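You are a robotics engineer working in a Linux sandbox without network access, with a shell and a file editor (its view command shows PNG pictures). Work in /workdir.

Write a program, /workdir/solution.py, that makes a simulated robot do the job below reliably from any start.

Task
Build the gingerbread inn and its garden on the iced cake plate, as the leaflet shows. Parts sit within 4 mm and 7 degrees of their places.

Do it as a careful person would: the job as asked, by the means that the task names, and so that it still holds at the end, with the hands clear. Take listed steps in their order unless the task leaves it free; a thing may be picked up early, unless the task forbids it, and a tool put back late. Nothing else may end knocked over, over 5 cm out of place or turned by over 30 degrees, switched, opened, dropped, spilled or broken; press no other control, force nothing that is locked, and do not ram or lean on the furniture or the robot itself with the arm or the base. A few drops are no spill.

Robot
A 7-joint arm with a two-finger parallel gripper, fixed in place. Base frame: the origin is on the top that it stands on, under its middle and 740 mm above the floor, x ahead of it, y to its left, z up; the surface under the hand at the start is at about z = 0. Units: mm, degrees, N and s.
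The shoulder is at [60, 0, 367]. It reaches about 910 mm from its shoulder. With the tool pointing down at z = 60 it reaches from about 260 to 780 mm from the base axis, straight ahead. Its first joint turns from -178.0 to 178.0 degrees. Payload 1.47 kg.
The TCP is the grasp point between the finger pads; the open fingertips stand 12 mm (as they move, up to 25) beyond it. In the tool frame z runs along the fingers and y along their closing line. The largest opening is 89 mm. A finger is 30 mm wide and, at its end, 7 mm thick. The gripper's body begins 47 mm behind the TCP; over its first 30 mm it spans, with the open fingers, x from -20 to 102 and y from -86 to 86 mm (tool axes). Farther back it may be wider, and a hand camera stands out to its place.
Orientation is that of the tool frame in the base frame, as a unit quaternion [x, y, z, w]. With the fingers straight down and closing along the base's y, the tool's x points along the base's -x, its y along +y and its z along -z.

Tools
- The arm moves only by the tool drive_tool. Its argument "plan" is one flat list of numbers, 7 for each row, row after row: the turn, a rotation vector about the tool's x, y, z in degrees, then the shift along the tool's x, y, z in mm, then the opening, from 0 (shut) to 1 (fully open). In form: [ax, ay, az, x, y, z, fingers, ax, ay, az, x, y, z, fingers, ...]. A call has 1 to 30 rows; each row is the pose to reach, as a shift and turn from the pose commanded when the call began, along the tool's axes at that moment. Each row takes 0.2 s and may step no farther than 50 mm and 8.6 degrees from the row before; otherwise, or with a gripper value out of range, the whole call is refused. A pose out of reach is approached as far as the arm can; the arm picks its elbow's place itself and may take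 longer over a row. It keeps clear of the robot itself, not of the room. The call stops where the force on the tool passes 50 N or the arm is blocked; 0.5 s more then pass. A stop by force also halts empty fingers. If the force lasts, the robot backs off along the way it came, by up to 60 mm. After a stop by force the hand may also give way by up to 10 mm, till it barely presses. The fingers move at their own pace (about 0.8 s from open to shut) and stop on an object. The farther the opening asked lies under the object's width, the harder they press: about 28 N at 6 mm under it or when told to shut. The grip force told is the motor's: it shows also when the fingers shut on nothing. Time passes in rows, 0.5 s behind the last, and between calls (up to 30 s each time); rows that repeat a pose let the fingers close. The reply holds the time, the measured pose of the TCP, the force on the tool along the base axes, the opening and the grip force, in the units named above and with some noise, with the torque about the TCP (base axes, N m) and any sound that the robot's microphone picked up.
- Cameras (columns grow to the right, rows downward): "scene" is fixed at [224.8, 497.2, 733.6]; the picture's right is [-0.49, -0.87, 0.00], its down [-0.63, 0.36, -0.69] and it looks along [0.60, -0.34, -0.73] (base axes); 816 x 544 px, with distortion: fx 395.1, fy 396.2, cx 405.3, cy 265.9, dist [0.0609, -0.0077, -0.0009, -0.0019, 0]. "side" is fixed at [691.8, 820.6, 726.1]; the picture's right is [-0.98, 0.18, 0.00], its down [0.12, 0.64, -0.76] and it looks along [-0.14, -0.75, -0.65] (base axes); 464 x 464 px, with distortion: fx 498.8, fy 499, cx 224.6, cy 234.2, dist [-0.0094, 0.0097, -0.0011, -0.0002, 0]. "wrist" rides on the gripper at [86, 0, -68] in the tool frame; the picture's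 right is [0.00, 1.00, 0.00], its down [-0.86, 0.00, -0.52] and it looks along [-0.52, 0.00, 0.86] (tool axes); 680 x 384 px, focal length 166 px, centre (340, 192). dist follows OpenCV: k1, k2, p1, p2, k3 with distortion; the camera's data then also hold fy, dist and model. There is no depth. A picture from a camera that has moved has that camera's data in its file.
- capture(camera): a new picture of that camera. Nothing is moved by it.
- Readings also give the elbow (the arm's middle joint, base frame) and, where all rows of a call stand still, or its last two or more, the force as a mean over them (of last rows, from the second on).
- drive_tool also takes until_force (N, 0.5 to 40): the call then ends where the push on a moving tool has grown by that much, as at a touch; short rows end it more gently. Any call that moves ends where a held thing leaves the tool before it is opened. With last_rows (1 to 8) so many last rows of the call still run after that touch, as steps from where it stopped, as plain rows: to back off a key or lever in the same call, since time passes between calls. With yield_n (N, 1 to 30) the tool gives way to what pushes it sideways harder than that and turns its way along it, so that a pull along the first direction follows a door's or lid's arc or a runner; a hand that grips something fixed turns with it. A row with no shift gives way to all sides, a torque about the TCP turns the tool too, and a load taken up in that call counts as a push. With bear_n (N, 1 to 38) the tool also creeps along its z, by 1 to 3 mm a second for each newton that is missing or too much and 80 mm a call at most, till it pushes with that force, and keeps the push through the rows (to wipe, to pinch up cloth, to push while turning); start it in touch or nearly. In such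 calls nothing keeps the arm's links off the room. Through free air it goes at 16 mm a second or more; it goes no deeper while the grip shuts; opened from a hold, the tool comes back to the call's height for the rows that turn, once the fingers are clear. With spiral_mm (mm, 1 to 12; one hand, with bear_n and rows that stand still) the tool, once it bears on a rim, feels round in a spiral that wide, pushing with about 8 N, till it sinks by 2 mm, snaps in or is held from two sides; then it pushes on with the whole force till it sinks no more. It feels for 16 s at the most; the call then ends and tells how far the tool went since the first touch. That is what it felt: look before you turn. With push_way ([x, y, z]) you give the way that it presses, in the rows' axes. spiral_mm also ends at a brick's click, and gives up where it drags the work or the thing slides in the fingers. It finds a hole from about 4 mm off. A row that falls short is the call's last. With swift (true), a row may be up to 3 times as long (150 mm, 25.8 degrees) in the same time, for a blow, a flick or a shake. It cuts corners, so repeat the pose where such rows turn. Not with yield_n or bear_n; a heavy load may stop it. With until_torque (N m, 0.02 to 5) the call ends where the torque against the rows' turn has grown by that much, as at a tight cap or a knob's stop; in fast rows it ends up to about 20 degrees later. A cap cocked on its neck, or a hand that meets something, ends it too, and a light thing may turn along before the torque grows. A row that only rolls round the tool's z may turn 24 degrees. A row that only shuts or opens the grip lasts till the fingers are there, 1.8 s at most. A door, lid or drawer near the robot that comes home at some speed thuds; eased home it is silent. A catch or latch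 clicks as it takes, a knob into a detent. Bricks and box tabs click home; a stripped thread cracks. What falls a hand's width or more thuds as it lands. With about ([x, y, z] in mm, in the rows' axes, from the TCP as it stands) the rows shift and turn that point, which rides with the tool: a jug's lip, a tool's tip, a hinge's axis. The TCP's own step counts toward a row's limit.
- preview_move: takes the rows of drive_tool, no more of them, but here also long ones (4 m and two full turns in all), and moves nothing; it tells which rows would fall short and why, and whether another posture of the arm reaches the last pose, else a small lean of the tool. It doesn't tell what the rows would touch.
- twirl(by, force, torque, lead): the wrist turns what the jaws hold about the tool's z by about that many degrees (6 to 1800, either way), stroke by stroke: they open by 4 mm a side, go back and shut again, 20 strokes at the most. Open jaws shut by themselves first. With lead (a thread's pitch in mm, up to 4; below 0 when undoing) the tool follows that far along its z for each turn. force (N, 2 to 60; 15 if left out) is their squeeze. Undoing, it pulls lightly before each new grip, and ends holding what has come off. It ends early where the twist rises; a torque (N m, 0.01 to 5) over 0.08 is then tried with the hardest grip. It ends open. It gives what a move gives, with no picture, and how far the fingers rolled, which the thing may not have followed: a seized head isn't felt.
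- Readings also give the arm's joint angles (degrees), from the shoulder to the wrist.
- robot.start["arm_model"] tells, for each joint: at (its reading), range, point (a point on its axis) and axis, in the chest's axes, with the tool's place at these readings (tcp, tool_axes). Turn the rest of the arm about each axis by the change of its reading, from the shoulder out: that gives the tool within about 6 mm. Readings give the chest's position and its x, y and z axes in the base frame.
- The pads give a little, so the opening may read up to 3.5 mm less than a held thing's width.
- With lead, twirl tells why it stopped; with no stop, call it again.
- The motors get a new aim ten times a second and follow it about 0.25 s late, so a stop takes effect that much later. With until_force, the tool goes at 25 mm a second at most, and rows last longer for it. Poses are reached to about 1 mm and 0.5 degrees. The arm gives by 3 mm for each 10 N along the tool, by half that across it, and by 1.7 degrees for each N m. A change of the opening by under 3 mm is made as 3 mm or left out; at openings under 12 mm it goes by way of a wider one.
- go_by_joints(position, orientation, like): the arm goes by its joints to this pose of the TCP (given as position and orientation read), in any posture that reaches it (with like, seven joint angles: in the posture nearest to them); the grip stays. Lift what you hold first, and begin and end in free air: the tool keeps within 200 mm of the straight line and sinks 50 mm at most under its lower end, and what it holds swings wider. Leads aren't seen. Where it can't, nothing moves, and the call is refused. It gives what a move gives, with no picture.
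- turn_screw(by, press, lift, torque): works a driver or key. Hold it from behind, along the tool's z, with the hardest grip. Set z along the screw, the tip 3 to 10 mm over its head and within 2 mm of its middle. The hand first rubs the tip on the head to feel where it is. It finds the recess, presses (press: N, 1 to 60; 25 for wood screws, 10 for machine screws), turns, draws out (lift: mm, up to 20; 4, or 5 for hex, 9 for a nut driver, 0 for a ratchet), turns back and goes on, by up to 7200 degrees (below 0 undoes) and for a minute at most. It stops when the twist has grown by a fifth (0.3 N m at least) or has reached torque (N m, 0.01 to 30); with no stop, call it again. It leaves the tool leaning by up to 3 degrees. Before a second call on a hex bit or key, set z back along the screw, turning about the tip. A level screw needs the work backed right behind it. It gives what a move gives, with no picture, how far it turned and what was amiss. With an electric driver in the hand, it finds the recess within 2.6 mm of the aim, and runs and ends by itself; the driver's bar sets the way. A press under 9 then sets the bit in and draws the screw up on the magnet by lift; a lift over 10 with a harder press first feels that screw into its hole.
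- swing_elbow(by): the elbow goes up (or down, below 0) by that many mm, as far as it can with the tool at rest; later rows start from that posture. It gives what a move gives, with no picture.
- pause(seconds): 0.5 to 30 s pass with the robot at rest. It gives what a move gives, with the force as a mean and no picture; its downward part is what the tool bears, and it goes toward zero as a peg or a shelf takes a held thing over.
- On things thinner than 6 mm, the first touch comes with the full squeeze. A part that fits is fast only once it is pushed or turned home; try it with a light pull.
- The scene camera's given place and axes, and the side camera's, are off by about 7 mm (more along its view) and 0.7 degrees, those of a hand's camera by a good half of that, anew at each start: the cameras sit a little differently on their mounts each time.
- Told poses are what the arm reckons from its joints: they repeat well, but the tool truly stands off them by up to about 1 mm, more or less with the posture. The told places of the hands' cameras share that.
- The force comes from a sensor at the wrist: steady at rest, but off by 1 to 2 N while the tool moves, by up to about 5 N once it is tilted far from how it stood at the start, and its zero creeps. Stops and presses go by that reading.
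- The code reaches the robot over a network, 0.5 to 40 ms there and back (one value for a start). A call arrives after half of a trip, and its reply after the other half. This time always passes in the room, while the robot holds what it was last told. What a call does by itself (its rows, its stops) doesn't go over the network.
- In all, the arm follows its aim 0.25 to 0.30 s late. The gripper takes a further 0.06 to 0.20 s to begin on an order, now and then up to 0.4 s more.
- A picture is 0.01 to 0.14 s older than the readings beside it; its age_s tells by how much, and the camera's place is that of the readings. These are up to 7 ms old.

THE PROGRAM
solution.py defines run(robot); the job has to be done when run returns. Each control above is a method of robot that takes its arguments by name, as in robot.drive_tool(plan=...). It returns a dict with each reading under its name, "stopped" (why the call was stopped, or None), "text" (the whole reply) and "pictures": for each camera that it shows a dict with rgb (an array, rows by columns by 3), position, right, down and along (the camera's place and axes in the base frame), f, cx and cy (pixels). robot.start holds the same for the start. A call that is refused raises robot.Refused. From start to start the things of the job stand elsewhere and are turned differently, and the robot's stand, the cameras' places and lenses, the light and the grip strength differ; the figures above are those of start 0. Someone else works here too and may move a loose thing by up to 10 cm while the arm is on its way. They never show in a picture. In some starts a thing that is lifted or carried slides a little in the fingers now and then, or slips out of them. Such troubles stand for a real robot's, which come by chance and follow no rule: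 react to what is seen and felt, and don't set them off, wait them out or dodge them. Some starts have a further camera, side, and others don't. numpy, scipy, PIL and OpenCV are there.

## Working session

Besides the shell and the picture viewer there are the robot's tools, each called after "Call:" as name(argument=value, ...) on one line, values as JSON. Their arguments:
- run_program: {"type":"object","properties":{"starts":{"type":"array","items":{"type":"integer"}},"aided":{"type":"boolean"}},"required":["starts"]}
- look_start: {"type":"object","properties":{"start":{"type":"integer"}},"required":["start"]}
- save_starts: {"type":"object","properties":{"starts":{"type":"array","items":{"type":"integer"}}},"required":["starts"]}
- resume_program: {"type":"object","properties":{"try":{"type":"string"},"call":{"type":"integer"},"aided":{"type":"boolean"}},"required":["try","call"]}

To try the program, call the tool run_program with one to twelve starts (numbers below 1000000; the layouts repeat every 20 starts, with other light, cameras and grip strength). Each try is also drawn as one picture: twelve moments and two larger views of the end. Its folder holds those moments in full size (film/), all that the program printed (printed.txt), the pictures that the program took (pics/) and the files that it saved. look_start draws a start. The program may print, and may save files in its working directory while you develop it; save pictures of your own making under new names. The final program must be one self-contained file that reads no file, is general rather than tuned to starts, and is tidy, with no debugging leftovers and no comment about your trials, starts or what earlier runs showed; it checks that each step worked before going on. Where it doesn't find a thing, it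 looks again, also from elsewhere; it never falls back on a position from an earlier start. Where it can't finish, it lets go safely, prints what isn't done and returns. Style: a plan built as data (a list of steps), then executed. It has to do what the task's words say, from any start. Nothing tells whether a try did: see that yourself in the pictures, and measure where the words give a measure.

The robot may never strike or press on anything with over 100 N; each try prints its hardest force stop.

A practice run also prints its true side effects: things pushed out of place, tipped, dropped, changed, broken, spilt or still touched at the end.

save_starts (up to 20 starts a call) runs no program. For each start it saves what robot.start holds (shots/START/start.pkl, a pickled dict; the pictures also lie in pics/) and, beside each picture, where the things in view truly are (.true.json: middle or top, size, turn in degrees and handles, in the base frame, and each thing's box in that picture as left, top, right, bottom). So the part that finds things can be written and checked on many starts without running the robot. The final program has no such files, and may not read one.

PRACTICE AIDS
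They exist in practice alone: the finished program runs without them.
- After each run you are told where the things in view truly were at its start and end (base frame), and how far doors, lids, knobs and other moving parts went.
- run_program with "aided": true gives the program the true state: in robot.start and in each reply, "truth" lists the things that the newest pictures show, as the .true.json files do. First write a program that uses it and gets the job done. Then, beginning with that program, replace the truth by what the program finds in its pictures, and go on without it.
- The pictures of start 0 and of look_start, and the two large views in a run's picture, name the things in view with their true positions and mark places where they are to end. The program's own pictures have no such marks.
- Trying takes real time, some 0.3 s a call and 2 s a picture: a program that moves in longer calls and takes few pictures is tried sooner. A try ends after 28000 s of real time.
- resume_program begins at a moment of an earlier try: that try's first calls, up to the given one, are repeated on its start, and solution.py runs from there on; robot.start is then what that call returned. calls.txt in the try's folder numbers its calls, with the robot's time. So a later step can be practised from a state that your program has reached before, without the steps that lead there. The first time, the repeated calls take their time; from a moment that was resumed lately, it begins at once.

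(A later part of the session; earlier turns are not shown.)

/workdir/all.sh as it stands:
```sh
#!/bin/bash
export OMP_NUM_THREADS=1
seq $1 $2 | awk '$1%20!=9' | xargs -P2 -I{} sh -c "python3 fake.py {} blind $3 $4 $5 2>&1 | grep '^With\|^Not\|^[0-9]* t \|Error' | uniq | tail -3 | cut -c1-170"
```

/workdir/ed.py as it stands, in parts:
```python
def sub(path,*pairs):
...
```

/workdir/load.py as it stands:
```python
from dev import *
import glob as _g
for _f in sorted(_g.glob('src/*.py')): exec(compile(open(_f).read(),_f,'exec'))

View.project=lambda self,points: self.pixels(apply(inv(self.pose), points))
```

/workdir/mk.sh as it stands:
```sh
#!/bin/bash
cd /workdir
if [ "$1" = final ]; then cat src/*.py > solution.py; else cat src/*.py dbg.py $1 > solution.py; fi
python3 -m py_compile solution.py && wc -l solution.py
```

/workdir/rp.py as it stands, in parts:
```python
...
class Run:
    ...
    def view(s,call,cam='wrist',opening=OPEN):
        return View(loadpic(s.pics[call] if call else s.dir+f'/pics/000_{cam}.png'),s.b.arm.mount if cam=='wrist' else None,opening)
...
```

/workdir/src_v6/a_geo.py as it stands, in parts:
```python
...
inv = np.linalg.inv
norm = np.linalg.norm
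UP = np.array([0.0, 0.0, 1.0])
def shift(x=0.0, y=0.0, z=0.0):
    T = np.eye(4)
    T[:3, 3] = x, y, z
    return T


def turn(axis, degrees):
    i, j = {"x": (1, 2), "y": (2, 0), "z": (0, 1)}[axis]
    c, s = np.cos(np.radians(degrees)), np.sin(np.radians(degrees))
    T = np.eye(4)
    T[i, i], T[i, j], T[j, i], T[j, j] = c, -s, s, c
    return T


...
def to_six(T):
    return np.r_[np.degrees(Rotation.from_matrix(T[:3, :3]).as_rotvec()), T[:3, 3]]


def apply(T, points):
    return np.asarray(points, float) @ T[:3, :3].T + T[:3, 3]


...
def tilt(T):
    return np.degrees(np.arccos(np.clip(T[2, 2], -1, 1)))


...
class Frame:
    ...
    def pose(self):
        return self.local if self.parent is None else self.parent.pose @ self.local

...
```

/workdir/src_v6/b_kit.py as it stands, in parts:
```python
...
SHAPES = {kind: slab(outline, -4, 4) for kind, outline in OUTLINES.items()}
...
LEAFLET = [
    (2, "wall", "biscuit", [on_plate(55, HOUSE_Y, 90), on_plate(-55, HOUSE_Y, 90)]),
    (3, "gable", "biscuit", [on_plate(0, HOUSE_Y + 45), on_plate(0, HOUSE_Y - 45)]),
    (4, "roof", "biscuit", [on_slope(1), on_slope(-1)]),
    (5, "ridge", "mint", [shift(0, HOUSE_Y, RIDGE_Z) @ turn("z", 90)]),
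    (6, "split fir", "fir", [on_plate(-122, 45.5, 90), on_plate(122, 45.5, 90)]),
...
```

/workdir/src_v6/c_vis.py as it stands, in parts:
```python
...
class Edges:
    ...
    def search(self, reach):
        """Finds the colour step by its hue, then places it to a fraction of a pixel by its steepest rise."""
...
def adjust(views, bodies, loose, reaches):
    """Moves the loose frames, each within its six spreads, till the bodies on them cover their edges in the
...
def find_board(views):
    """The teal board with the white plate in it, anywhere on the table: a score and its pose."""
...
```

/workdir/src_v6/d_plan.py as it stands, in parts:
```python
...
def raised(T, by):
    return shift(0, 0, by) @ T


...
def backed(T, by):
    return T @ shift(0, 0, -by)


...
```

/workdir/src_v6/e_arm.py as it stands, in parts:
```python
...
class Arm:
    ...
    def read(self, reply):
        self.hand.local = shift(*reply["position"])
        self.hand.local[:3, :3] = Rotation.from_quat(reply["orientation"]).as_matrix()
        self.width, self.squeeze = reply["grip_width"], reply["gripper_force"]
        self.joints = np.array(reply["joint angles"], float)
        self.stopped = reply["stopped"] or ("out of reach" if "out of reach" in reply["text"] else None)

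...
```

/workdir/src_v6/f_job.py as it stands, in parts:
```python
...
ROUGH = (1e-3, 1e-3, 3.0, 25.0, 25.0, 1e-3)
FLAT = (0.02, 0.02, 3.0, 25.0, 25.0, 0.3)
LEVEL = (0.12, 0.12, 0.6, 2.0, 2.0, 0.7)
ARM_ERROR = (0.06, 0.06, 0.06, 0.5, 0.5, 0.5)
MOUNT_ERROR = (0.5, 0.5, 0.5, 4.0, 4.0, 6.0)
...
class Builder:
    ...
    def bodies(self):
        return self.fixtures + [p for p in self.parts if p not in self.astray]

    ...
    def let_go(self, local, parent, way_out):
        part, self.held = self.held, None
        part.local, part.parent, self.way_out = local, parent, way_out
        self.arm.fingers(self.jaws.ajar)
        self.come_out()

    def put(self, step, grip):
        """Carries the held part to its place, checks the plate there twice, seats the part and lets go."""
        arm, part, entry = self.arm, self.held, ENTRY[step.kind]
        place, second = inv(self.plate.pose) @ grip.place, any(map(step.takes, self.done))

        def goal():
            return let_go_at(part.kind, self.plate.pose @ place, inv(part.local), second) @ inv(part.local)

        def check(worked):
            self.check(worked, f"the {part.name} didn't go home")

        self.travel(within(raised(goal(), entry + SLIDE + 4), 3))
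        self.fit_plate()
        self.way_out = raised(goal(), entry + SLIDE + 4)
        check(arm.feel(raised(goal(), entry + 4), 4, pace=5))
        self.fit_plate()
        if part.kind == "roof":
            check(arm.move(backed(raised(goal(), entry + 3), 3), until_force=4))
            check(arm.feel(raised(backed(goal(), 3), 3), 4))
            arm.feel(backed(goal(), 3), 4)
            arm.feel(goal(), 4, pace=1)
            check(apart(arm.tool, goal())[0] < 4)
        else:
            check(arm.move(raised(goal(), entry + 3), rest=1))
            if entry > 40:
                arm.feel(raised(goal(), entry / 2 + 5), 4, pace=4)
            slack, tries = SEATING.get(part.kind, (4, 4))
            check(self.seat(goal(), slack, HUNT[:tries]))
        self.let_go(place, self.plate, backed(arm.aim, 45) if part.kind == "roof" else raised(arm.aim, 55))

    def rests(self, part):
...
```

View /workdir/v/b.png

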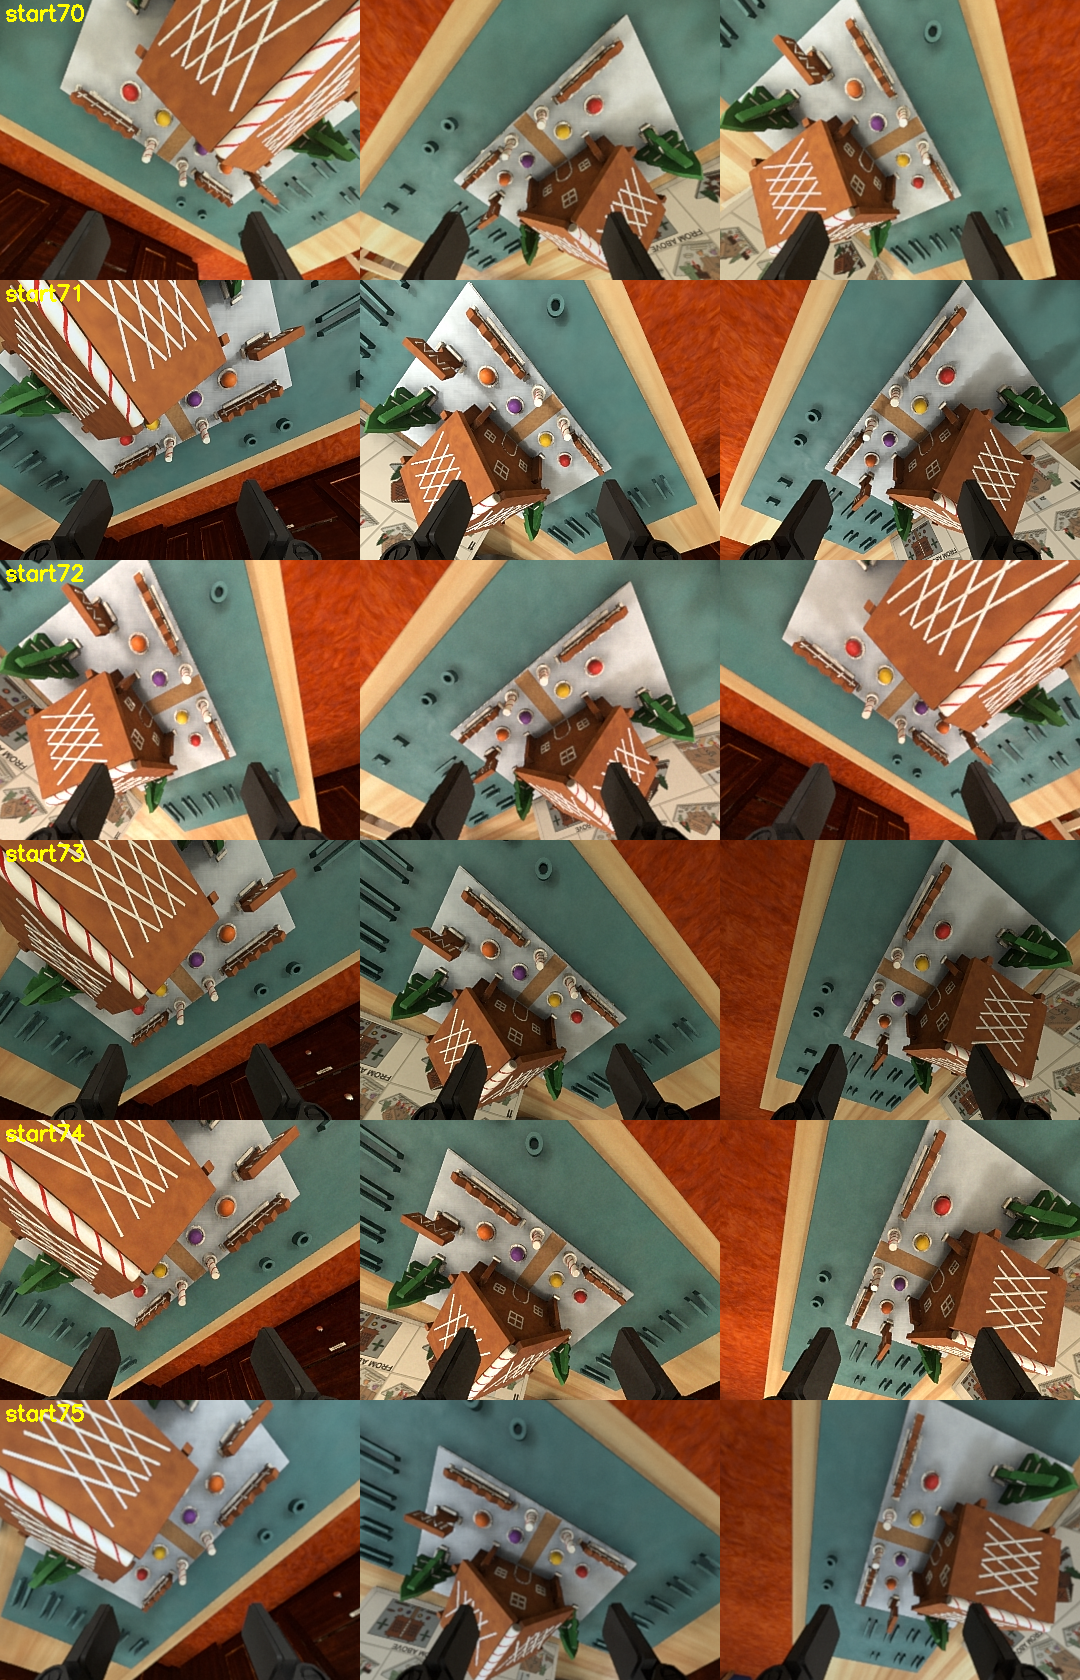

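View /workdir/v/a.png

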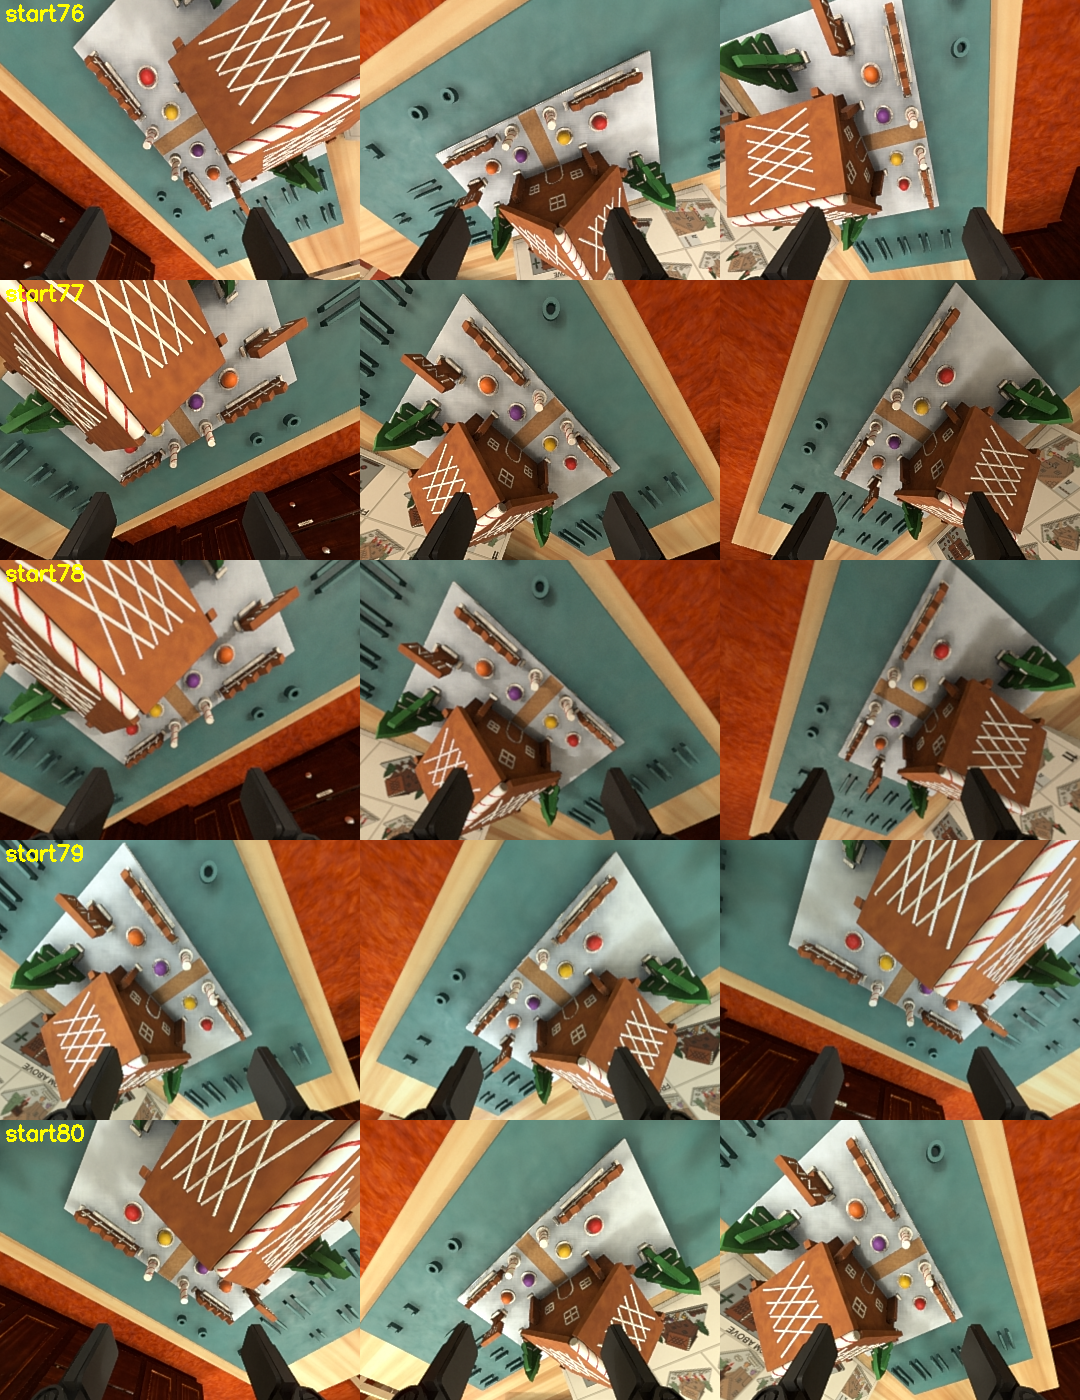

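```bash
cd /workdir && export OMP_NUM_THREADS=1; cat gum.py; cat rp.py; head -12 runs/026_start77/calls.txt | cut -c1-250; cat runs/026_start77/pics/004_wrist.json; cat > meas2.py <<'E'
import re
from meas import *
src=open('meas.py').read()
D=dict(re.findall(r'^(\d+):"(.*?)"',src,re.M))
for s,txt in D.items():
    v=np.array(txt.replace(';',' ').split(),float).reshape(-1,4);P=shift(*v[0,:2])@turn('z',v[0,3]);A=[];B=[]
    for k,r in zip(K,v[1:]):
        mid=(SHAPES[k].points.min(0)+SHAPES[k].points.max(0))/2
        d,i,m=min((norm(apply(P@T,mid)-r[:3]),i,apply(T,mid)) for _,kk,_,pl in LEAFLET if kk==k for i,T in enumerate(pl))
        A.append(m);B.append(r[:3])
    A,B=np.array(A),np.array(B);ok=np.array([k!='roof' for k in K])
    a=(A[ok]-A[ok].mean(0))@[1,1j,0];b=(B[ok]-B[ok].mean(0))@[1,1j,0];R=turn('z',np.degrees(np.angle((b*a.conj()).sum())));Q=shift(*(B[ok].mean(0)-apply(R,A[ok].mean(0)))[:2])@R
    E=apply(inv(Q),B)-A
    print(s,'plate dev',to_six(inv(P)@Q).round(1)[2:5],'roofs',E[~ok].round(1).tolist(),'rest max',norm(E[ok],axis=1).max().round(1))
E
python3 meas2.py
```

```text
import re,glob,sys
for d in sorted(glob.glob(f'runs/{sys.argv[1]}*')):
    s=[]
    for l in open(d+'/log.txt'):
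        t=l.split('] ',1)[-1].strip()
        if t.startswith(('put','set_down')): mode=t[:3]
        m=re.match(r'SEAT (\w+) gumdrop (\d+) (\S+)',t)
        if m and mode=='put': s.append(('| '+m[1][0]+' ' if m[2]=='0' else '')+m[3])
    print(d[5:],' '.join(s)[:200])
from load import *
import sys
class FakeRobot:
    Refused=KeyError
    def __init__(s): s.start=start(0)
def frames(b): return dict(board=b.board, plate=b.plate, mount=b.arm.mount, hand=b.arm.hand, **{f"{p.name}#{i}": p for i, p in enumerate(b.parts)})
class Run:
    def __init__(s,name):
        s.dir=sorted(glob.glob(f'runs/{name}*'))[0];s.adj=pickle.load(open(s.dir+'/adj.pkl','rb')) if os.path.exists(s.dir+'/adj.pkl') else []
        calls=[int(l.split()[0]) for l in open(s.dir+'/calls.txt') if 'capture' in l]
        pics=[p for p in sorted(glob.glob(s.dir+'/pics/*.png'),key=lambda p:int(os.path.basename(p).split('_')[0])) if not os.path.basename(p).startswith('000')]
        s.pics=dict(zip(calls,pics));s.b=Builder(FakeRobot(),[]);s.F=frames(s.b)
    def set(s,state):
        for k,(L,par) in state.items(): s.F[k].local=L.copy();s.F[k].parent=s.F[par] if par else None
    def view(s,call,cam='wrist',opening=OPEN):
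        return View(loadpic(s.pics[call] if call else s.dir+f'/pics/000_{cam}.png'),s.b.arm.mount if cam=='wrist' else None,opening)
    def load(s,n,when='after'):
        a=s.adj[n];s.set(a[when]);V=[]
        for (call,cam,op,car),car2 in zip(a['views'],a['carriers']):
            v=s.view(call,cam,op);v.carrier.local=(car if when=='before' else car2).copy();V.append(v)
        return V
def overlay(v,B,k=2,gain=1.0,reach=2,crop=None,hand=True):
    B=B+v.hand;dr=v.draw(B);im=cv2.resize(np.clip(v.rgb*gain,0,255).astype(np.uint8),None,fx=k,fy=k,interpolation=cv2.INTER_CUBIC)
    for i in np.unique(dr[0][dr[0]>=0]):
        b=B[i]
        if b.name=='table' or b.stuff=='other' or (b.name=='hand' and not hand):continue
        e=Edges.__new__(Edges);e.view=v;e.body=b
        if e.lay_out(B,i,dr,True,3.):
            for u in e.uv: cv2.circle(im,(int((u[0]+.5)*k),int((u[1]+.5)*k)),k//4,(255,0,255) if b.stuff in('icing','mint','red') else (0,255,255),-1)
    if crop: im=im[crop[1]*k:crop[3]*k,crop[0]*k:crop[2]*k]
    return im
if __name__=='__main__':
    R=Run(sys.argv[1]);ims=[]
    for n in sys.argv[2:]:
        for v in R.load(int(n)): ims.append(overlay(v,R.b.bodies(),crop=(100,0,580,330)))
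    save(grid(ims,2))
1 7.1 s drive_tool
2 13.7 s drive_tool
3 14.9 s drive_tool
4 14.9 s capture
5 20.7 s drive_tool
6 20.8 s capture
7 24.8 s drive_tool
8 24.8 s capture
9 28.7 s drive_tool
10 28.7 s capture
11 32.8 s drive_tool
12 32.8 s capture
70 plate dev [-0.3  0.4 -0.2] roofs [[-0.9, 0.3, 0.6], [-0.8, 1.4, 0.6]] rest max 1.5
71 plate dev [ 0.2  0.6 -0.6] roofs [[0.3, -0.6, 0.6], [-0.7, 0.9, 0.6]] rest max 1.1
72 plate dev [ 0.2  0.1 -0.3] roofs [[-1.1, 0.9, 0.6], [-0.5, 0.5, 0.6]] rest max 1.2
73 plate dev [ 0.6 -0.2 -0.2] roofs [[0.4, -1.1, 0.6], [-1.2, 1.1, 0.6]] rest max 1.2
74 plate dev [-0.4 -0.2 -0.9] roofs [[-0.2, -0.4, 0.6], [-0.4, 1.1, 0.6]] rest max 0.9
75 plate dev [-0.3  0.5  0.1] roofs [[-0.3, 0.6, 0.6], [-0.5, 0.2, 0.6]] rest max 1.1
76 plate dev [ 0.1 -0.8 -0.5] roofs [[-0.9, 0.6, 0.6], [0.4, 2.1, 0.6]] rest max 1.2
77 plate dev [-0.1  0.6 -0.8] roofs [[0.7, -1.8, 0.6], [0.4, 0.6, 0.6]] rest max 1.2
78 plate dev [ 0.5  0.7 -0.5] roofs [[0.3, -0.9, 0.6], [-0.9, -0.0, 0.6]] rest max 1.3
79 plate dev [ 0.3 -0.1 -1.1] roofs [[-1.6, 2.9, 0.6], [-0.1, 1.9, 0.6]] rest max 1.6
80 plate dev [-0.4 -0.6 -0.4] roofs [[-1.2, 2.0, 0.6], [-0.3, 0.7, 0.6]] rest max 0.9cat: runs/026_start77/pics/004_wrist.json: No such file or directory
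```

```bash
cd /workdir && export OMP_NUM_THREADS=1; ls runs/026_start77/pics | head -12; cat > meas3.py <<'E'
from rp import *
np.set_printoptions(precision=1,suppress=True,linewidth=200)
for d in sorted(glob.glob(f'runs/{sys.argv[1]}*')):
    R=Run(d[5:]);b=R.b;C=[c for c in R.pics if 'wrist' in R.pics[c]]
    V0=[R.view(0,c) for c in('wrist','scene')];b.board.local=b.plate.local=find_board(V0)[1]
    V=[R.view(c) for c in C[:6]];adjust(V[:1],b.bodies(),{b.board:ROUGH,b.plate:ROUGH},(16,10,5))
    adjust(V,b.bodies(),{b.plate:FLAT,b.arm.mount:MOUNT_ERROR,**{v.carrier:ARM_ERROR for v in V}},(16,8,4,2,2));adjust(V,b.bodies(),{b.board:ROUGH},(12,6,3,2))
    free=list(b.parts);pl={}
    for _,k,st,places in LEAFLET:
        for T in places:
            p=next(p for p in free if (p.kind,p.stuff)==(k,st));free.remove(p);p.local,p.parent=T,b.plate;pl[p]=T
    V=[R.view(c) for c in C[-3:]];ps=[p for p in b.parts if p.kind in('gumdrop','ridge','roof')]
    adjust(V,b.bodies(),{b.plate:LEVEL,**{v.carrier:ARM_ERROR for v in V},**{p:(4,4,4,3,3,3) for p in ps}},(5,3,2,2))
    print(d[9:],' '.join(f"{p.name[:3]} {apply(p.local,p.middle)-apply(pl[p],p.middle)}"+(f" {tilt(p.local):.0f}°" if p.kind=='gumdrop' else f" {np.degrees(np.arccos(min(1,abs(p.local[:3,0]@pl[p][:3,0])))):.0f}°") for p in ps))
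E
python3 meas3.py 026; for d in runs/02[0-5]_start*; do grep -a "truth-model" $d/log.txt | tail -3 | grep -o "roof#[0-9] \[[^]]*\]" | tail -1 | sed "s|^|$d |"; done
```

```text
000_scene.json
000_scene.png
000_side.json
000_side.png
000_wrist.json
000_wrist.png
006_wrist.json
006_wrist.png
009_wrist.json
009_wrist.png
011_wrist.json
011_wrist.png
start70 roo [-1.1  0.9  1.3] 0° roo [0.3 1.6 1.5] 1° rid [-0.3  0.2  2.4] 0° yel [ 0.6  0.2 -1.4] 1° ora [ 0.2 -0.  -1.2] 1° red [ 0.3 -0.4 -1.9] 1° pur [-0.5  0.4 -1.7] 1°
start71 roo [-0.8  0.6  1. ] 0° roo [ 0.2 -0.7  1.1] 0° rid [0.1 0.4 2.6] 1° yel [ 0.3  0.4 -1.4] 1° ora [ 0.2 -0.5 -0.2] 1° red [ 0.4 -0.5 -0.1] 0° pur [ 0.2 -0.3 -0.6] 1°
start72 roo [-1.7  0.9  1.1] 0° roo [-0.3  1.   1.4] 0° rid [-1.   0.1  2.1] 0° yel [ 0.7 -0.1 -1.7] 2° ora [-1.1 -0.4 -0.6] 1° red [ 0.3 -0.7 -1.1] 1° pur [-0.6 -0.1 -2.1] 1°
start73 roo [-1.3  1.1  1.2] 0° roo [-0.3 -0.5  1. ] 0° rid [-0.6  1.   2.2] 0° yel [ 0.7  0.2 -1.6] 1° ora [ 0.7  0.1 -1. ] 1° red [ 0.8 -0.6 -0.5] 0° pur [-0.1  0.1 -1.5] 1°
start74 roo [-0.7  0.5  1. ] 0° roo [ 0.2 -0.6  1. ] 0° rid [-0.1  0.2  2. ] 0° yel [-0.1 -0.2 -1.1] 1° ora [-0.6 -0.5 -0.9] 1° red [ 0.9 -0.4 -0.5] 0° pur [-0.1 -0.1 -1. ] 1°
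start75 roo [-1.1  0.3  0.8] 0° roo [0.4 1.1 1. ] 0° rid [-0.2 -0.3  2.2] 0° yel [-0.6  0.5 -2.5] 1° ora [ 0.2 -0.2 -1.9] 1° red [-0.   0.3 -2.5] 0° pur [ 0.4 -0.3 -2.3] 1°
start76 roo [-1.3  1.5  0.9] 0° roo [0.  1.8 1.3] 0° rid [-0.8 -0.5  2.1] 0° yel [ 0.7 -0.1 -1.3] 1° ora [-0.4 -0.6 -0.6] 1° red [ 0.1  0.  -0.5] 2° pur [-1.   0.1 -1.2] 1°
start77 roo [0.1 0.9 1. ] 0° roo [ 1.  -1.8  0.9] 0° rid [ 1.1 -0.3  2.9] 1° yel [ 0.3  0.1 -1.2] 1° ora [-0.5 -0.5 -0.6] 1° red [-0.4 -0.1 -1.1] 0° pur [ 0.2  0.3 -0.7] 1°
start78 roo [-0.4  0.2  1. ] 1° roo [ 0.4 -0.2  1.2] 1° rid [ 0.2 -0.2  1.8] 1° yel [ 0.5 -0.4 -2.2] 0° ora [ 0.4  0.  -1.1] 1° red [ 0.7 -0.2 -1.2] 0° pur [-0.6 -0.3 -2.2] 1°
start79 roo [-1.8  2.6  1.1] 0° roo [-0.4  1.6  1.5] 0° rid [-1.5 -1.4  2.9] 1° yel [ 0.1 -0.2 -2.3] 1° ora [-0.7 -0.  -1.4] 0° red [-0.  -0.2 -1.2] 1° pur [-0.2  0.8 -2. ] 1°
start80 roo [-1.3  1.9  1. ] 0° roo [0.  0.7 1.1] 0° rid [-0.6 -1.4  2.4] 0° yel [ 0.1 -0.3 -1.4] 1° ora [-0.5 -0.8 -0.6] 0° red [-0.2 -0.5 -1.5] 1° pur [-0.1  0.  -1.7] 0°
runs/022_start0 roof#3 [11.8  1.3  0.3]
runs/022_start7 roof#3 [13.4 -0.4  1. ]
runs/024_start53 roof#2 [-3.2 -0.6  0.8]
runs/025_start59 roof#2 [3.3 0.1 0.2]grep: runs/021_start25/log.txt: No such file or directory
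```

```bash
cd /workdir && export OMP_NUM_THREADS=1; awk '/pick roof/{f=1} /pick ridge/{f=0} f' runs/025_start59/log.txt | grep -v "SEAT\|SHARES" | sed 's/ J \[.*\]//; s/  */ /g' | cut -c1-190 | grep -v "drive n3 at\|drive n4 at" | head -120
```

```text
[ 78 169.4] pick roof#3 c8 w8.0 tool[-18.8 -0. 179. -5.1 -0. 83.1] lean 12->51 to [ 38.9 -38.6 -83.9 78.1 35.6 94.1]
[ 79 174.0] drive n15 at [-275.2 -9.1 161.5] F [ 0.4 0.3 -0.3] w 50.0 g 0.1 
[ 80 174.0] fit19 roof#3 [-0. -0. -0.2 0.5 1. -0. ] (83, 86) 0.1s
[ 82 178.7] drive n13 {'until_force': 5} at [-274.4 -9. 96.4] F [ 0.4 0.3 -0.2] w 22.0 g 0.0 
[ 84 182.4] drive n8 at [-274.7 -8.8 142.4] F [ 0.3 0.4 -1.1] w 7.6 g 22.4 
[ 84 182.4] put roof@[77.8 35.5] c8 w8.0 tool[-18.8 -0. 179. -5.1 -0. 83.1] lean 12->51 to [ 38.9 -38.6 -83.9 78.1 35.6 94.1]
[ 85 188.4] drive n27 at [ 16.5 41. 189.3] F [-1.8 -0.2 -2.2] w 7.6 g 22.2 
[ 86 188.4] truth-model: roof#3 [ 0.7 0.9 -0.1] tilt 47/47 yaw -0
[ 86 188.4] fit20 plate [-0.1 -0.1 -0. -0.2 -0.3 0. ] (257, 292) 0.1s
[ 87 190.3] drive n6 {'until_force': 4} at [ 16.2 40.4 167.9] F [-1.6 -0. -1.8] w 7.6 g 21.9 
[ 88 190.3] truth-model: roof#3 [ 0.3 -0.2 0.1] tilt 47/47 yaw -0
[ 88 190.3] fit21 plate [-0.1 -0. -0. 0.2 0. 0.1] (193, 238) 0.1s
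[ 89 191.8] drive n4 {'until_force': 4} at [ 14.1 41.2 169.1] F [-1.6 0.2 -2.2] w 7.6 g 22.0 
[ 90 193.9] drive n8 {'until_force': 4} at [ 14.4 41.2 154.7] F [-1.8 -0. -2.1] w 7.6 g 21.8 
[ 91 195.1] drive n3 {'until_force': 4} at [ 14. 40.5 152.7] F [-0.8 -0.2 -0.7] w 7.6 g 22.0 
[ 92 196.6] drive n5 {'until_force': 4} at [ 16.1 40.5 151. ] F [-1.4 0.1 -0.4] w 7.6 g 22.3 
[ 94 200.1] drive n8 at [-16. 50. 179.6] F [-1.3 -0. -1.5] w 12.8 g 0.1 
[ 95 200.1] fit22 plate [-0. -0. -0. 0.3 -0. -0.2] (225, 276) | roof#3 [-0.9 -0.3 0.4 -0.3 -1.6 -0.3] (23, 24) 0.1s
[ 95 200.1] SITS roof 1 share 0.75 hits 23/24 off 1.0 1.0 
[ 95 200.1] pick roof#2 c21 w8.0 tool[ 0. 18. 0. 19.5 0. 100.4] lean 18->52 to [ 38.9 38.9 83.6 -77.2 35.8 94.2]
[ 96 205.9] drive n24 at [-261. -62. 163.3] F [ 0.2 0.1 -0.2] w 50.0 g 0.0 
[ 97 205.9] fit23 roof#2 [-0. 0. -0.1 0.1 0.8 -0. ] (83, 88) 0.1s
[ 99 209.7] drive n9 {'until_force': 5} at [-260.7 -61.8 113.8] F [ 0.2 0.4 -0.2] w 22.0 g 0.1 
[101 213.0] drive n6 at [-260.8 -62.2 149.6] F [ 0.5 0.2 -1.2] w 7.6 g 22.5 
[101 213.0] put roof@[-77.8 35.5] c21 w8.0 tool[ 0. 18. 0. 19.5 0. 100.4] lean 18->52 to [ 38.9 38.9 83.6 -77.2 35.8 94.2]
[102 219.6] drive n24 at [-13.5 54.6 210.4] F [ 0.6 0.2 -1.4] w 7.6 g 22.2 
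[102 219.6] DETOUR 14 direct 18 best 18 1.3s
[103 219.6] truth-model: roof#2 [ 2.9 0.2 -4.8] tilt 41/40 yaw -2
[103 219.6] fit24 plate [ 0.1 0.1 0.1 0.1 0.7 -0.1] (212, 240) 0.1s
[104 221.5] drive n6 {'until_force': 4} at [-13.4 54.8 188.4] F [ 0.4 0.4 -1.3] w 7.6 g 22.4 
[105 221.5] truth-model: roof#2 [ 2.3 0.1 -4.7] tilt 41/40 yaw -2
[105 221.5] fit25 plate [ 0. 0. 0. -0.3 0.2 0.3] (199, 219) 0.1s
[106 223.0] drive n4 {'until_force': 4} at [-12. 56.3 189.6] F [ 0.5 0.1 -1.7] w 7.6 g 22.6 
[107 225.1] drive n9 {'until_force': 4} at [-10.9 55.1 180.9] F [ 1.2 0.8 -0.6] w 7.6 g 22.3 stopped in row 8: the force on the tool changed by as much as was aske 
[107 225.1] !! TROUBLE in put the roof didn't go home
[107 225.1] set_down
[108 227.6] drive n6 at [-14.6 56. 209.6] F [ 0.6 0.3 -1.5] w 7.6 g 22.1 
[109 232.8] drive n23 at [-262.1 -61.8 155.7] F [ 0.4 0.2 -1. ] w 7.6 g 23.0 
[110 237.5] drive n23 {'until_force': 4.0} at [-261.7 -61.5 122.5] F [ 0.4 0.2 -0.4] w 7.6 g 22.4 stopped in row 21: the force on the tool changed by as much as was ask 
[111 239.7] drive n8 {'bear_n': 3} at [-261.3 -62.2 122. ] F [0.6 1. 2.2] w 7.6 g 22.2 
[112 242.2] drive n10 {'bear_n': 3, 'yield_n': 1} at [-261.3 -62.1 121.9] F [0.7 0.8 2.4] w 7.6 g 22.3 
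[114 244.8] drive n7 {'until_force': 4.0} at [-258.8 -62.1 122.5] F [-0.2 -0.4 -0. ] w 7.6 g 22.1 stopped in row 4: the force on the tool changed by as much as was aske 
[116 247.5] drive n7 {'until_force': 4.0} at [-264.5 -60.5 122.4] F [-0.1 -0.2 -0.5] w 7.6 g 22.8 stopped in row 4: the force on the tool changed by as much as was aske 
[118 250.3] drive n7 {'until_force': 4.0} at [-259.1 -64.6 122. ] F [0.4 0.7 0.1] w 7.6 g 22.7 stopped in row 5: the force on the tool changed by as much as was aske 
[120 253.2] drive n7 {'until_force': 4.0} at [-260.4 -60.3 121.5] F [-0.3 -0.4 -0.4] w 7.6 g 23.0 stopped in row 5: the force on the tool changed by as much as was aske 
[122 255.9] drive n7 {'until_force': 4.0} at [-263.5 -63.5 122. ] F [-0. 0.3 0.2] w 7.6 g 22.4 stopped in row 5: the force on the tool changed by as much as was aske 
[124 259.1] drive n7 {'until_force': 4.0} at [-258.1 -63.4 121.7] F [0.2 0.4 0.3] w 7.6 g 22.6 stopped in row 5: the force on the tool changed by as much as was aske 
[126 262.0] drive n7 {'until_force': 4.0} at [-261.8 -59.5 121.3] F [-0.4 -1.7 -0.5] w 7.6 g 22.7 stopped in row 5: the force on the tool changed by as much as was aske 
[128 264.9] drive n7 {'until_force': 4.0} at [-264.3 -62.3 121.5] F [ 0.2 -0.1 -0.1] w 7.6 g 22.1 stopped in row 5: the force on the tool changed by as much as was aske 
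[130 267.6] drive n7 {'until_force': 4.0} at [-257.3 -59.3 122. ] F [ 0.5 -1.6 -0.6] w 8.0 g 22.8 stopped in row 5: the force on the tool changed by as much as was aske 
[132 270.6] drive n7 {'until_force': 4.0} at [-267.4 -58.4 121.3] F [-0.6 -1.1 -0.9] w 8.0 g 23.1 stopped in row 6: the force on the tool changed by as much as was aske 
[134 273.5] drive n7 {'until_force': 4.0} at [-260.5 -62.5 121.5] F [ 0.2 -0.2 0.3] w 7.6 g 22.1 stopped in row 5: the force on the tool changed by as much as was aske 
[136 276.2] drive n7 {'until_force': 4.0} at [-259.9 -57.5 121.9] F [-0.1 -0.6 -0.6] w 8.0 g 22.4 stopped in row 4: the force on the tool changed by as much as was aske 
[138 279.2] drive n7 {'until_force': 4.0} at [-262.8 -59.7 121.3] F [ 0.1 -1.1 0.1] w 7.6 g 22.6 stopped in row 5: the force on the tool changed by as much as was aske 
[140 282.6] drive n8 at [-246.9 -58.9 169.1] F [ 0.2 0.2 -0.4] w 12.8 g 0.1 
[140 282.6] doubt roof#2
[140 282.6] search roof#2
[141 286.3] drive n15 at [-225.6 -21.3 184. ] F [-0.3 0.4 -0.4] w 88.8 g 0.1 
[143 291.3] drive n22 at [-226.6 -21.4 185.1] F [-0.3 0.4 -0.3] w 88.8 g 0.1 
[145 296.4] drive n22 at [-226.2 -21.9 184.4] F [-0.3 0.4 -0.6] w 88.8 g 0.0 
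[146 296.4] recognise roof#2 
[146 296.4] fit26 roof#2 [-0. 0. 0. 0.4 -0.1 -0. ] (243, 274) 0.4s
[147 301.5] drive n8 at [-229. -22.8 154. ] F [-0.2 0.5 -0.3] w 88.8 g 0.0 
[149 306.6] drive n22 at [-228.2 -23.2 154.2] F [-0.3 0.3 -0.5] w 88.8 g 0.0 
[151 311.6] drive n22 at [-228.2 -23.4 154.7] F [-0.2 0.4 -0.3] w 88.8 g 0.1 
[152 311.6] recognise roof#2 
[152 311.6] fit27 roof#2 [-0. -0. -0.5 -0.3 -0.2 -0. ] (267, 301) 0.4s
[152 311.6] FOUND roof#2 [-279.2 -60.9 62. ] up [0.0, -0.0, 1.0]
[152 311.6] review
[153 318.4] drive n15 at [ -0.6 -69.7 199.7] F [-0.2 0.3 -0.3] w 88.8 g 0.0 
[155 323.4] drive n22 at [ -0.7 -69.8 200.2] F [-0.2 0.3 -0.4] w 88.8 g 0.0 
[157 328.5] drive n22 at [ -0.8 -69.6 210.2] F [-0.1 0.5 -0.4] w 88.8 g 0.1 
[158 328.5] fit28 plate [ 0. -0. -0. -0.5 -0.5 0.1] (606, 647) | roof#3 [ 0.2 -0.2 -0.5 -0.3 -0.4 1.7] (61, 84) 0.4s
[158 328.5] SITS roof 3 share 0.74 hits 61/84 off 1.8 0.6 
[158 328.5] pick roof#2 c21 w8.0 tool[ 0. 18. 0. 19.5 0. 100.4] lean 18->52 to [ 39. 39. 83.7 -77.8 36. 94.7]
[159 336.4] drive n30 at [-259.8 -61.3 162.4] F [ 0.3 0.5 -0.2] w 50.0 g 0.0 
[160 336.4] fit29 roof#2 [-0. 0. 0.1 -0.6 0.2 -0. ] (88, 88) 0.1s
[162 340.2] drive n9 {'until_force': 5} at [-260.1 -61.2 113.7] F [ 0.1 0.3 -0.2] w 22.0 g 0.1 
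[164 344.1] drive n6 at [-260.7 -60.9 149. ] F [ 0.4 0.6 -1. ] w 7.6 g 22.2 
[164 344.1] put roof@[-77.8 35.5] c21 w8.0 tool[ 0. 18. 0. 19.5 0. 100.4] lean 18->52 to [ 39. 39. 83.7 -77.8 36. 94.7]
[165 350.4] drive n23 at [-12.9 55.6 210.3] F [ 0.3 0.2 -1.3] w 7.6 g 22.4 
[165 350.4] DETOUR 13 direct 17 best 17 1.2s
[166 350.4] truth-model: roof#2 [ 0.3 -0.3 0.7] tilt 40/40 yaw 0
[166 350.4] fit30 plate [ 0. 0. -0. 0.5 0.4 -0.2] (211, 241) 0.1s
[167 352.4] drive n6 {'until_force': 4} at [-14.3 55.7 187.9] F [ 0.4 0.3 -1.2] w 7.6 g 22.2 
[168 352.4] truth-model: roof#2 [ 0.5 -0.7 0.1] tilt 40/40 yaw 0
[168 352.4] fit31 plate [-0. -0. 0. 0.2 0.2 0.1] (192, 210) 0.1s
[169 353.9] drive n4 {'until_force': 4} at [-11.4 55.8 189.8] F [ 0.4 0.6 -1.5] w 7.6 g 21.8 
[170 356.2] drive n9 {'until_force': 4} at [-11.3 56.1 175.9] F [ 0.3 0.3 -1.6] w 7.6 g 22.2 
[171 357.4] drive n3 {'until_force': 4} at [-11.4 56.2 173. ] F [ 0.3 0.3 -1. ] w 7.6 g 22.3 
[172 358.9] drive n5 {'until_force': 4} at [-13.1 55.6 171.3] F [2. 0.2 1.5] w 7.6 g 22.3 
[174 362.8] drive n8 at [ 14.2 69. 203.2] F [ 0.5 0.2 -0.8] w 12.8 g 0.0 
[175 362.8] fit32 plate [ 0. 0. -0. -0.2 -0.4 0.1] (268, 272) | roof#2 [-0.6 0.3 -0.2 2.8 0. -0.3] (17, 34) 0.1s
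[175 362.8] SITS roof 1 share 0.65 hits 17/34 off 3.1 0.7 
```

```bash
cd /workdir && cat > roofs.py <<'E'
import re,glob,sys,os
for d in sorted(sum((glob.glob(f'runs/{a}*') for a in sys.argv[1:]),[])):
    if not os.path.exists(d+'/log.txt'): continue
    cur=None
    for l in open(d+'/log.txt'):
        t=re.sub(' +',' ',l.split('] ',1)[-1].strip())
        if t.startswith('pick'):
            if cur: print(d[5:],cur)
            m=re.match(r'pick (roof#\d) c\d+ w\S+ tool\[(.*?)\] lean (\S+)',t)
            cur=m and f"{m[1][4:]} x{m[2].split()[3]} {m[3]}"
        elif cur:
            m=re.search(r'truth-model: .*?(roof#'+cur[1]+r') \[ ?(\S+) (\S+) (\S+) ?\]',t)
            if m: cur+=f" T{m[2]}"
            m=re.search(r'fit\d+ .*?roof#'+cur[1]+r' \[ ?\S+ \S+ \S+ (\S+)',t)
            if m: cur+=f" f{m[1]}"
            if t.startswith('!!'): cur+=' !!'
E
python3 roofs.py 023 025 | cut -c1-150
```

```text
023_start40 #3 x-2.5 6->50 f1.1 T-0.1 T0.3 f-0.3
023_start40 #2 x-11.1 12->51 f1.2 T0.8 T0.5 f-0.9
023_start41 #2 x-0. 0->50 f0.4 T-0.5 T-0.7 f0.1
023_start41 #3 x-0. 0->50 f-0.1 T0.3 T0.3 f0.9
023_start42 #2 x-0. 0->50 f0.6 T-0.9 T-0.7 f-0.4
023_start42 #3 x-0. 0->50 f0.7 T-0.6 T-0.6 f-0.1
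023_start43 #2 x-0. 0->50 f0.5 T-0. T-0.8 f-0.5
023_start43 #3 x0. 0->50 f0.1 T0.5 T0.2 f-1.3
023_start44 #2 x0. 0->50 f-0.2 T0.7 T-0. f0.1
023_start44 #3 x-0. 0->50 f0.6 T-1.2 T-0.6 f-0.4
023_start45 #3 x5.1 12->51 f0.5 T-0.2 T-0.1 f0.6
023_start45 #2 x3.9 24->54 f0.2 T0.7 T0.3 f1.2
023_start46 #2 x-0. 0->50 f-0.2 T0.2 T0.4 f0.4
023_start46 #3 x0. 0->50 f-0.6 T1. T0.4 f-0.2
023_start48 #2 x-0. 0->50 f0.3 T0.3 T-0.2 f1.
023_start48 #3 x0. 0->50 f0. T1.4 T1.5 !! T3.1 T3.1 T3.1 f-0.4 f0.7
023_start48 #3 x0. 0->50 f-0.3 T-0.1 T-0.2 f0.1
023_start50 #3 x-0.9 12->51 f0.6 T-0.7 T-1.4 f0.2
023_start50 #2 x-1.5 18->52 f0.3 T0.3 T0.2 f-1.2
025_start57 #2 x-0. 0->50 f0.3 T0.3 T1. f0.5
025_start57 #3 x0. 0->50 f0. T-0.1 T-0.1 f0.3
025_start58 #2 x0. 0->50 f0. T-0.5 T-0. f0.2
025_start58 #3 x0. 0->50 f-0. T-0.1 T0.2 f-0.2
025_start59 #3 x-5.1 12->51 f0.5 T0.7 T0.3 f-0.3
025_start59 #2 x19.5 18->52 f0.1 T2.9 T2.3 !! f0.4 f-0.3
025_start59 #2 x19.5 18->52 f-0.6 T0.3 T0.5 f2.8
025_start60 #3 x-2.5 6->50 f0.4 T0.3 T0.3 f-0.3
025_start60 #2 x11.1 12->51 f0.2 T-0.3 T0.8 f0.8
025_start61 #2 x-0. 0->50 f0.9 T-1.3 T-1.6 f-0.
025_start61 #3 x-0. 0->50 f-0.2 T-0.4 T0.2 f0.3
025_start62 #2 x-0. 0->50 f-0.1 T0.9 T0.8 f0.7
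025_start62 #3 x0. 0->50 f-0. T0.1 T0. f-0.7
025_start63 #2 x0. 0->50 f-0.2 T-0.4 T-0.6 f0.1
025_start63 #3 x-0. 0->50 f-0.1 T-0.1 T0.5 f-0.1
025_start64 #2 x0. 0->50 f-0. T-0.4 T-0.6 f-0.3
025_start64 #3 x-0. 0->50 f0.2 T-0. T-0.9 f-0.1
025_start65 #3 x-5.1 12->51 f-0.3 T-0.6 T-0.3 f-1.1
025_start65 #2 x3.9 24->54 f0.6 T0.2 T-0.4 f1.9
025_start66 #2 x-0. 0->50 f1.7 T-1.2 T-1.3 f-0.1
025_start66 #3 x0. 0->50 f-0.7 T1.1 T1.3 f0.1
025_start67 #2 x0. 0->50 f-0.4 T-0.8 T-0.2 f-0.7
025_start67 #3 x0. 0->50 f-0.9 T0.6 T0.8 f-0.3
025_start68 #2 x-0. 0->50 f-0. T0.7 T1.4 f2.
025_start68 #3 x0. 0->50 f-0.4 T-0.3 T-0.3 f0.2
```

```bash
cd /workdir && export OMP_NUM_THREADS=1 && python3 - <<'E'
from ed import sub
sub('src/f_job.py',
('''        self.let_go(place, self.plate, backed(arm.aim, 45) if part.kind == "roof" else raised(arm.aim, 55))
''','''        away = 45 * part.pose[:3, 2] if part.kind == "roof" else 55 * UP
        self.let_go(place, self.plate, shift(*away) @ arm.aim)
'''),
('''"""Carries the held part to its place, checks the plate there twice, seats the part and lets go."""''',
'''"""Carries the held part to its place, checks the plate there twice, seats the part and lets go. A roof
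        rests on the lower finger, which leaves straight up the slope so as not to drag it along the ridge."""'''))
E
./mk.sh; timeout 560 ./all.sh 0 19
```

```text
1971 solution.py
1 t 563 left 0 margin [ 81  40 120   4  46  75  17] J6 7 elbow 383 step 16 {} [2, 17, 2]
0 t 588 left 0 margin [115  36 125  15  61  80  17] J6 12 elbow 359 step 14 {} [6, 6, 10]
2 t 571 left 0 margin [ 93  40 136   2  65  75  57] J6 16 elbow 386 step 15 {} [4, 11, 2, 3, 2]
3 t 574 left 0 margin [ 69  43 116   8  81  94  16] J6 17 elbow 401 step 13 {} [2]
4 t 573 left 0 margin [ 18  41  82   2 126  68  63] J6 -26 elbow 384 step 17 {} [5, 14, 13, 5, 2, 2, 2]
5 t 597 left 0 margin [74 35 85 18 95 53 16] J6 -41 elbow 354 step 15 {} [2, 13, 8, 3, 4, 3]
6 t 577 left 0 margin [112  41 134   1  58  80  18] J6 14 elbow 388 step 17 {} [2, 6, 13, 2, 4]
7 t 561 left 0 margin [140  42 137   2  69  84  57] J6 0 elbow 391 step 13 {} [4, 8, 5, 6]
8 t 567 left 0 margin [ 76  44 140  23  97  94  17] J6 14 elbow 397 step 13 {} [2, 3]
10 t 603 left 0 margin [65 41 76  5 98 58 17] J6 -36 elbow 384 step 14 {} [2, 11, 5, 8, 3, 2, 2]
11 t 580 left 0 margin [104  38 130   7  73  82  18] J6 19 elbow 375 step 15 {} [2, 7, 5, 2, 3, 4, 4, 4, 3, 3]
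12 t 588 left 0 margin [ 32  38  52   5 125  58  45] J6 -36 elbow 369 step 17 {} [11, 2, 7, 3, 3, 4, 6, 5]
13 t 566 left 0 margin [ 79  42 137  18  91  88  17] J6 19 elbow 392 step 16 {} [2, 4]
14 t 594 left 0 margin [ 58  41 120  12  84  84  56] J6 19 elbow 389 step 13 {} [3, 2, 4]
15 t 579 left 0 margin [ 53  42 108  19  94  85  16] J6 18 elbow 390 step 14 {} [2]
17 t 593 left 0 margin [ 80  41 132   4  65  81  53] J6 11 elbow 384 step 16 {} [6, 5, 11, 4, 4]
16 t 605 left 0 margin [ 67  33  89  19 128  58  50] J6 -36 elbow 348 step 20 {} [6, 6, 8, 3, 4, 10, 8, 2, 5]
18 t 565 left 0 margin [ 71  35 113  13  80  76  47] J6 6 elbow 353 step 18 {} [2, 7, 2, 7, 6]
19 t 602 left 0 margin [74 35 80 19 98 62 17] J6 -32 elbow 356 step 14 {} [2, 14, 8, 6, 3, 4]
```

```bash
cd /workdir && ./mk.sh final
```

```text
1863 solution.py
```

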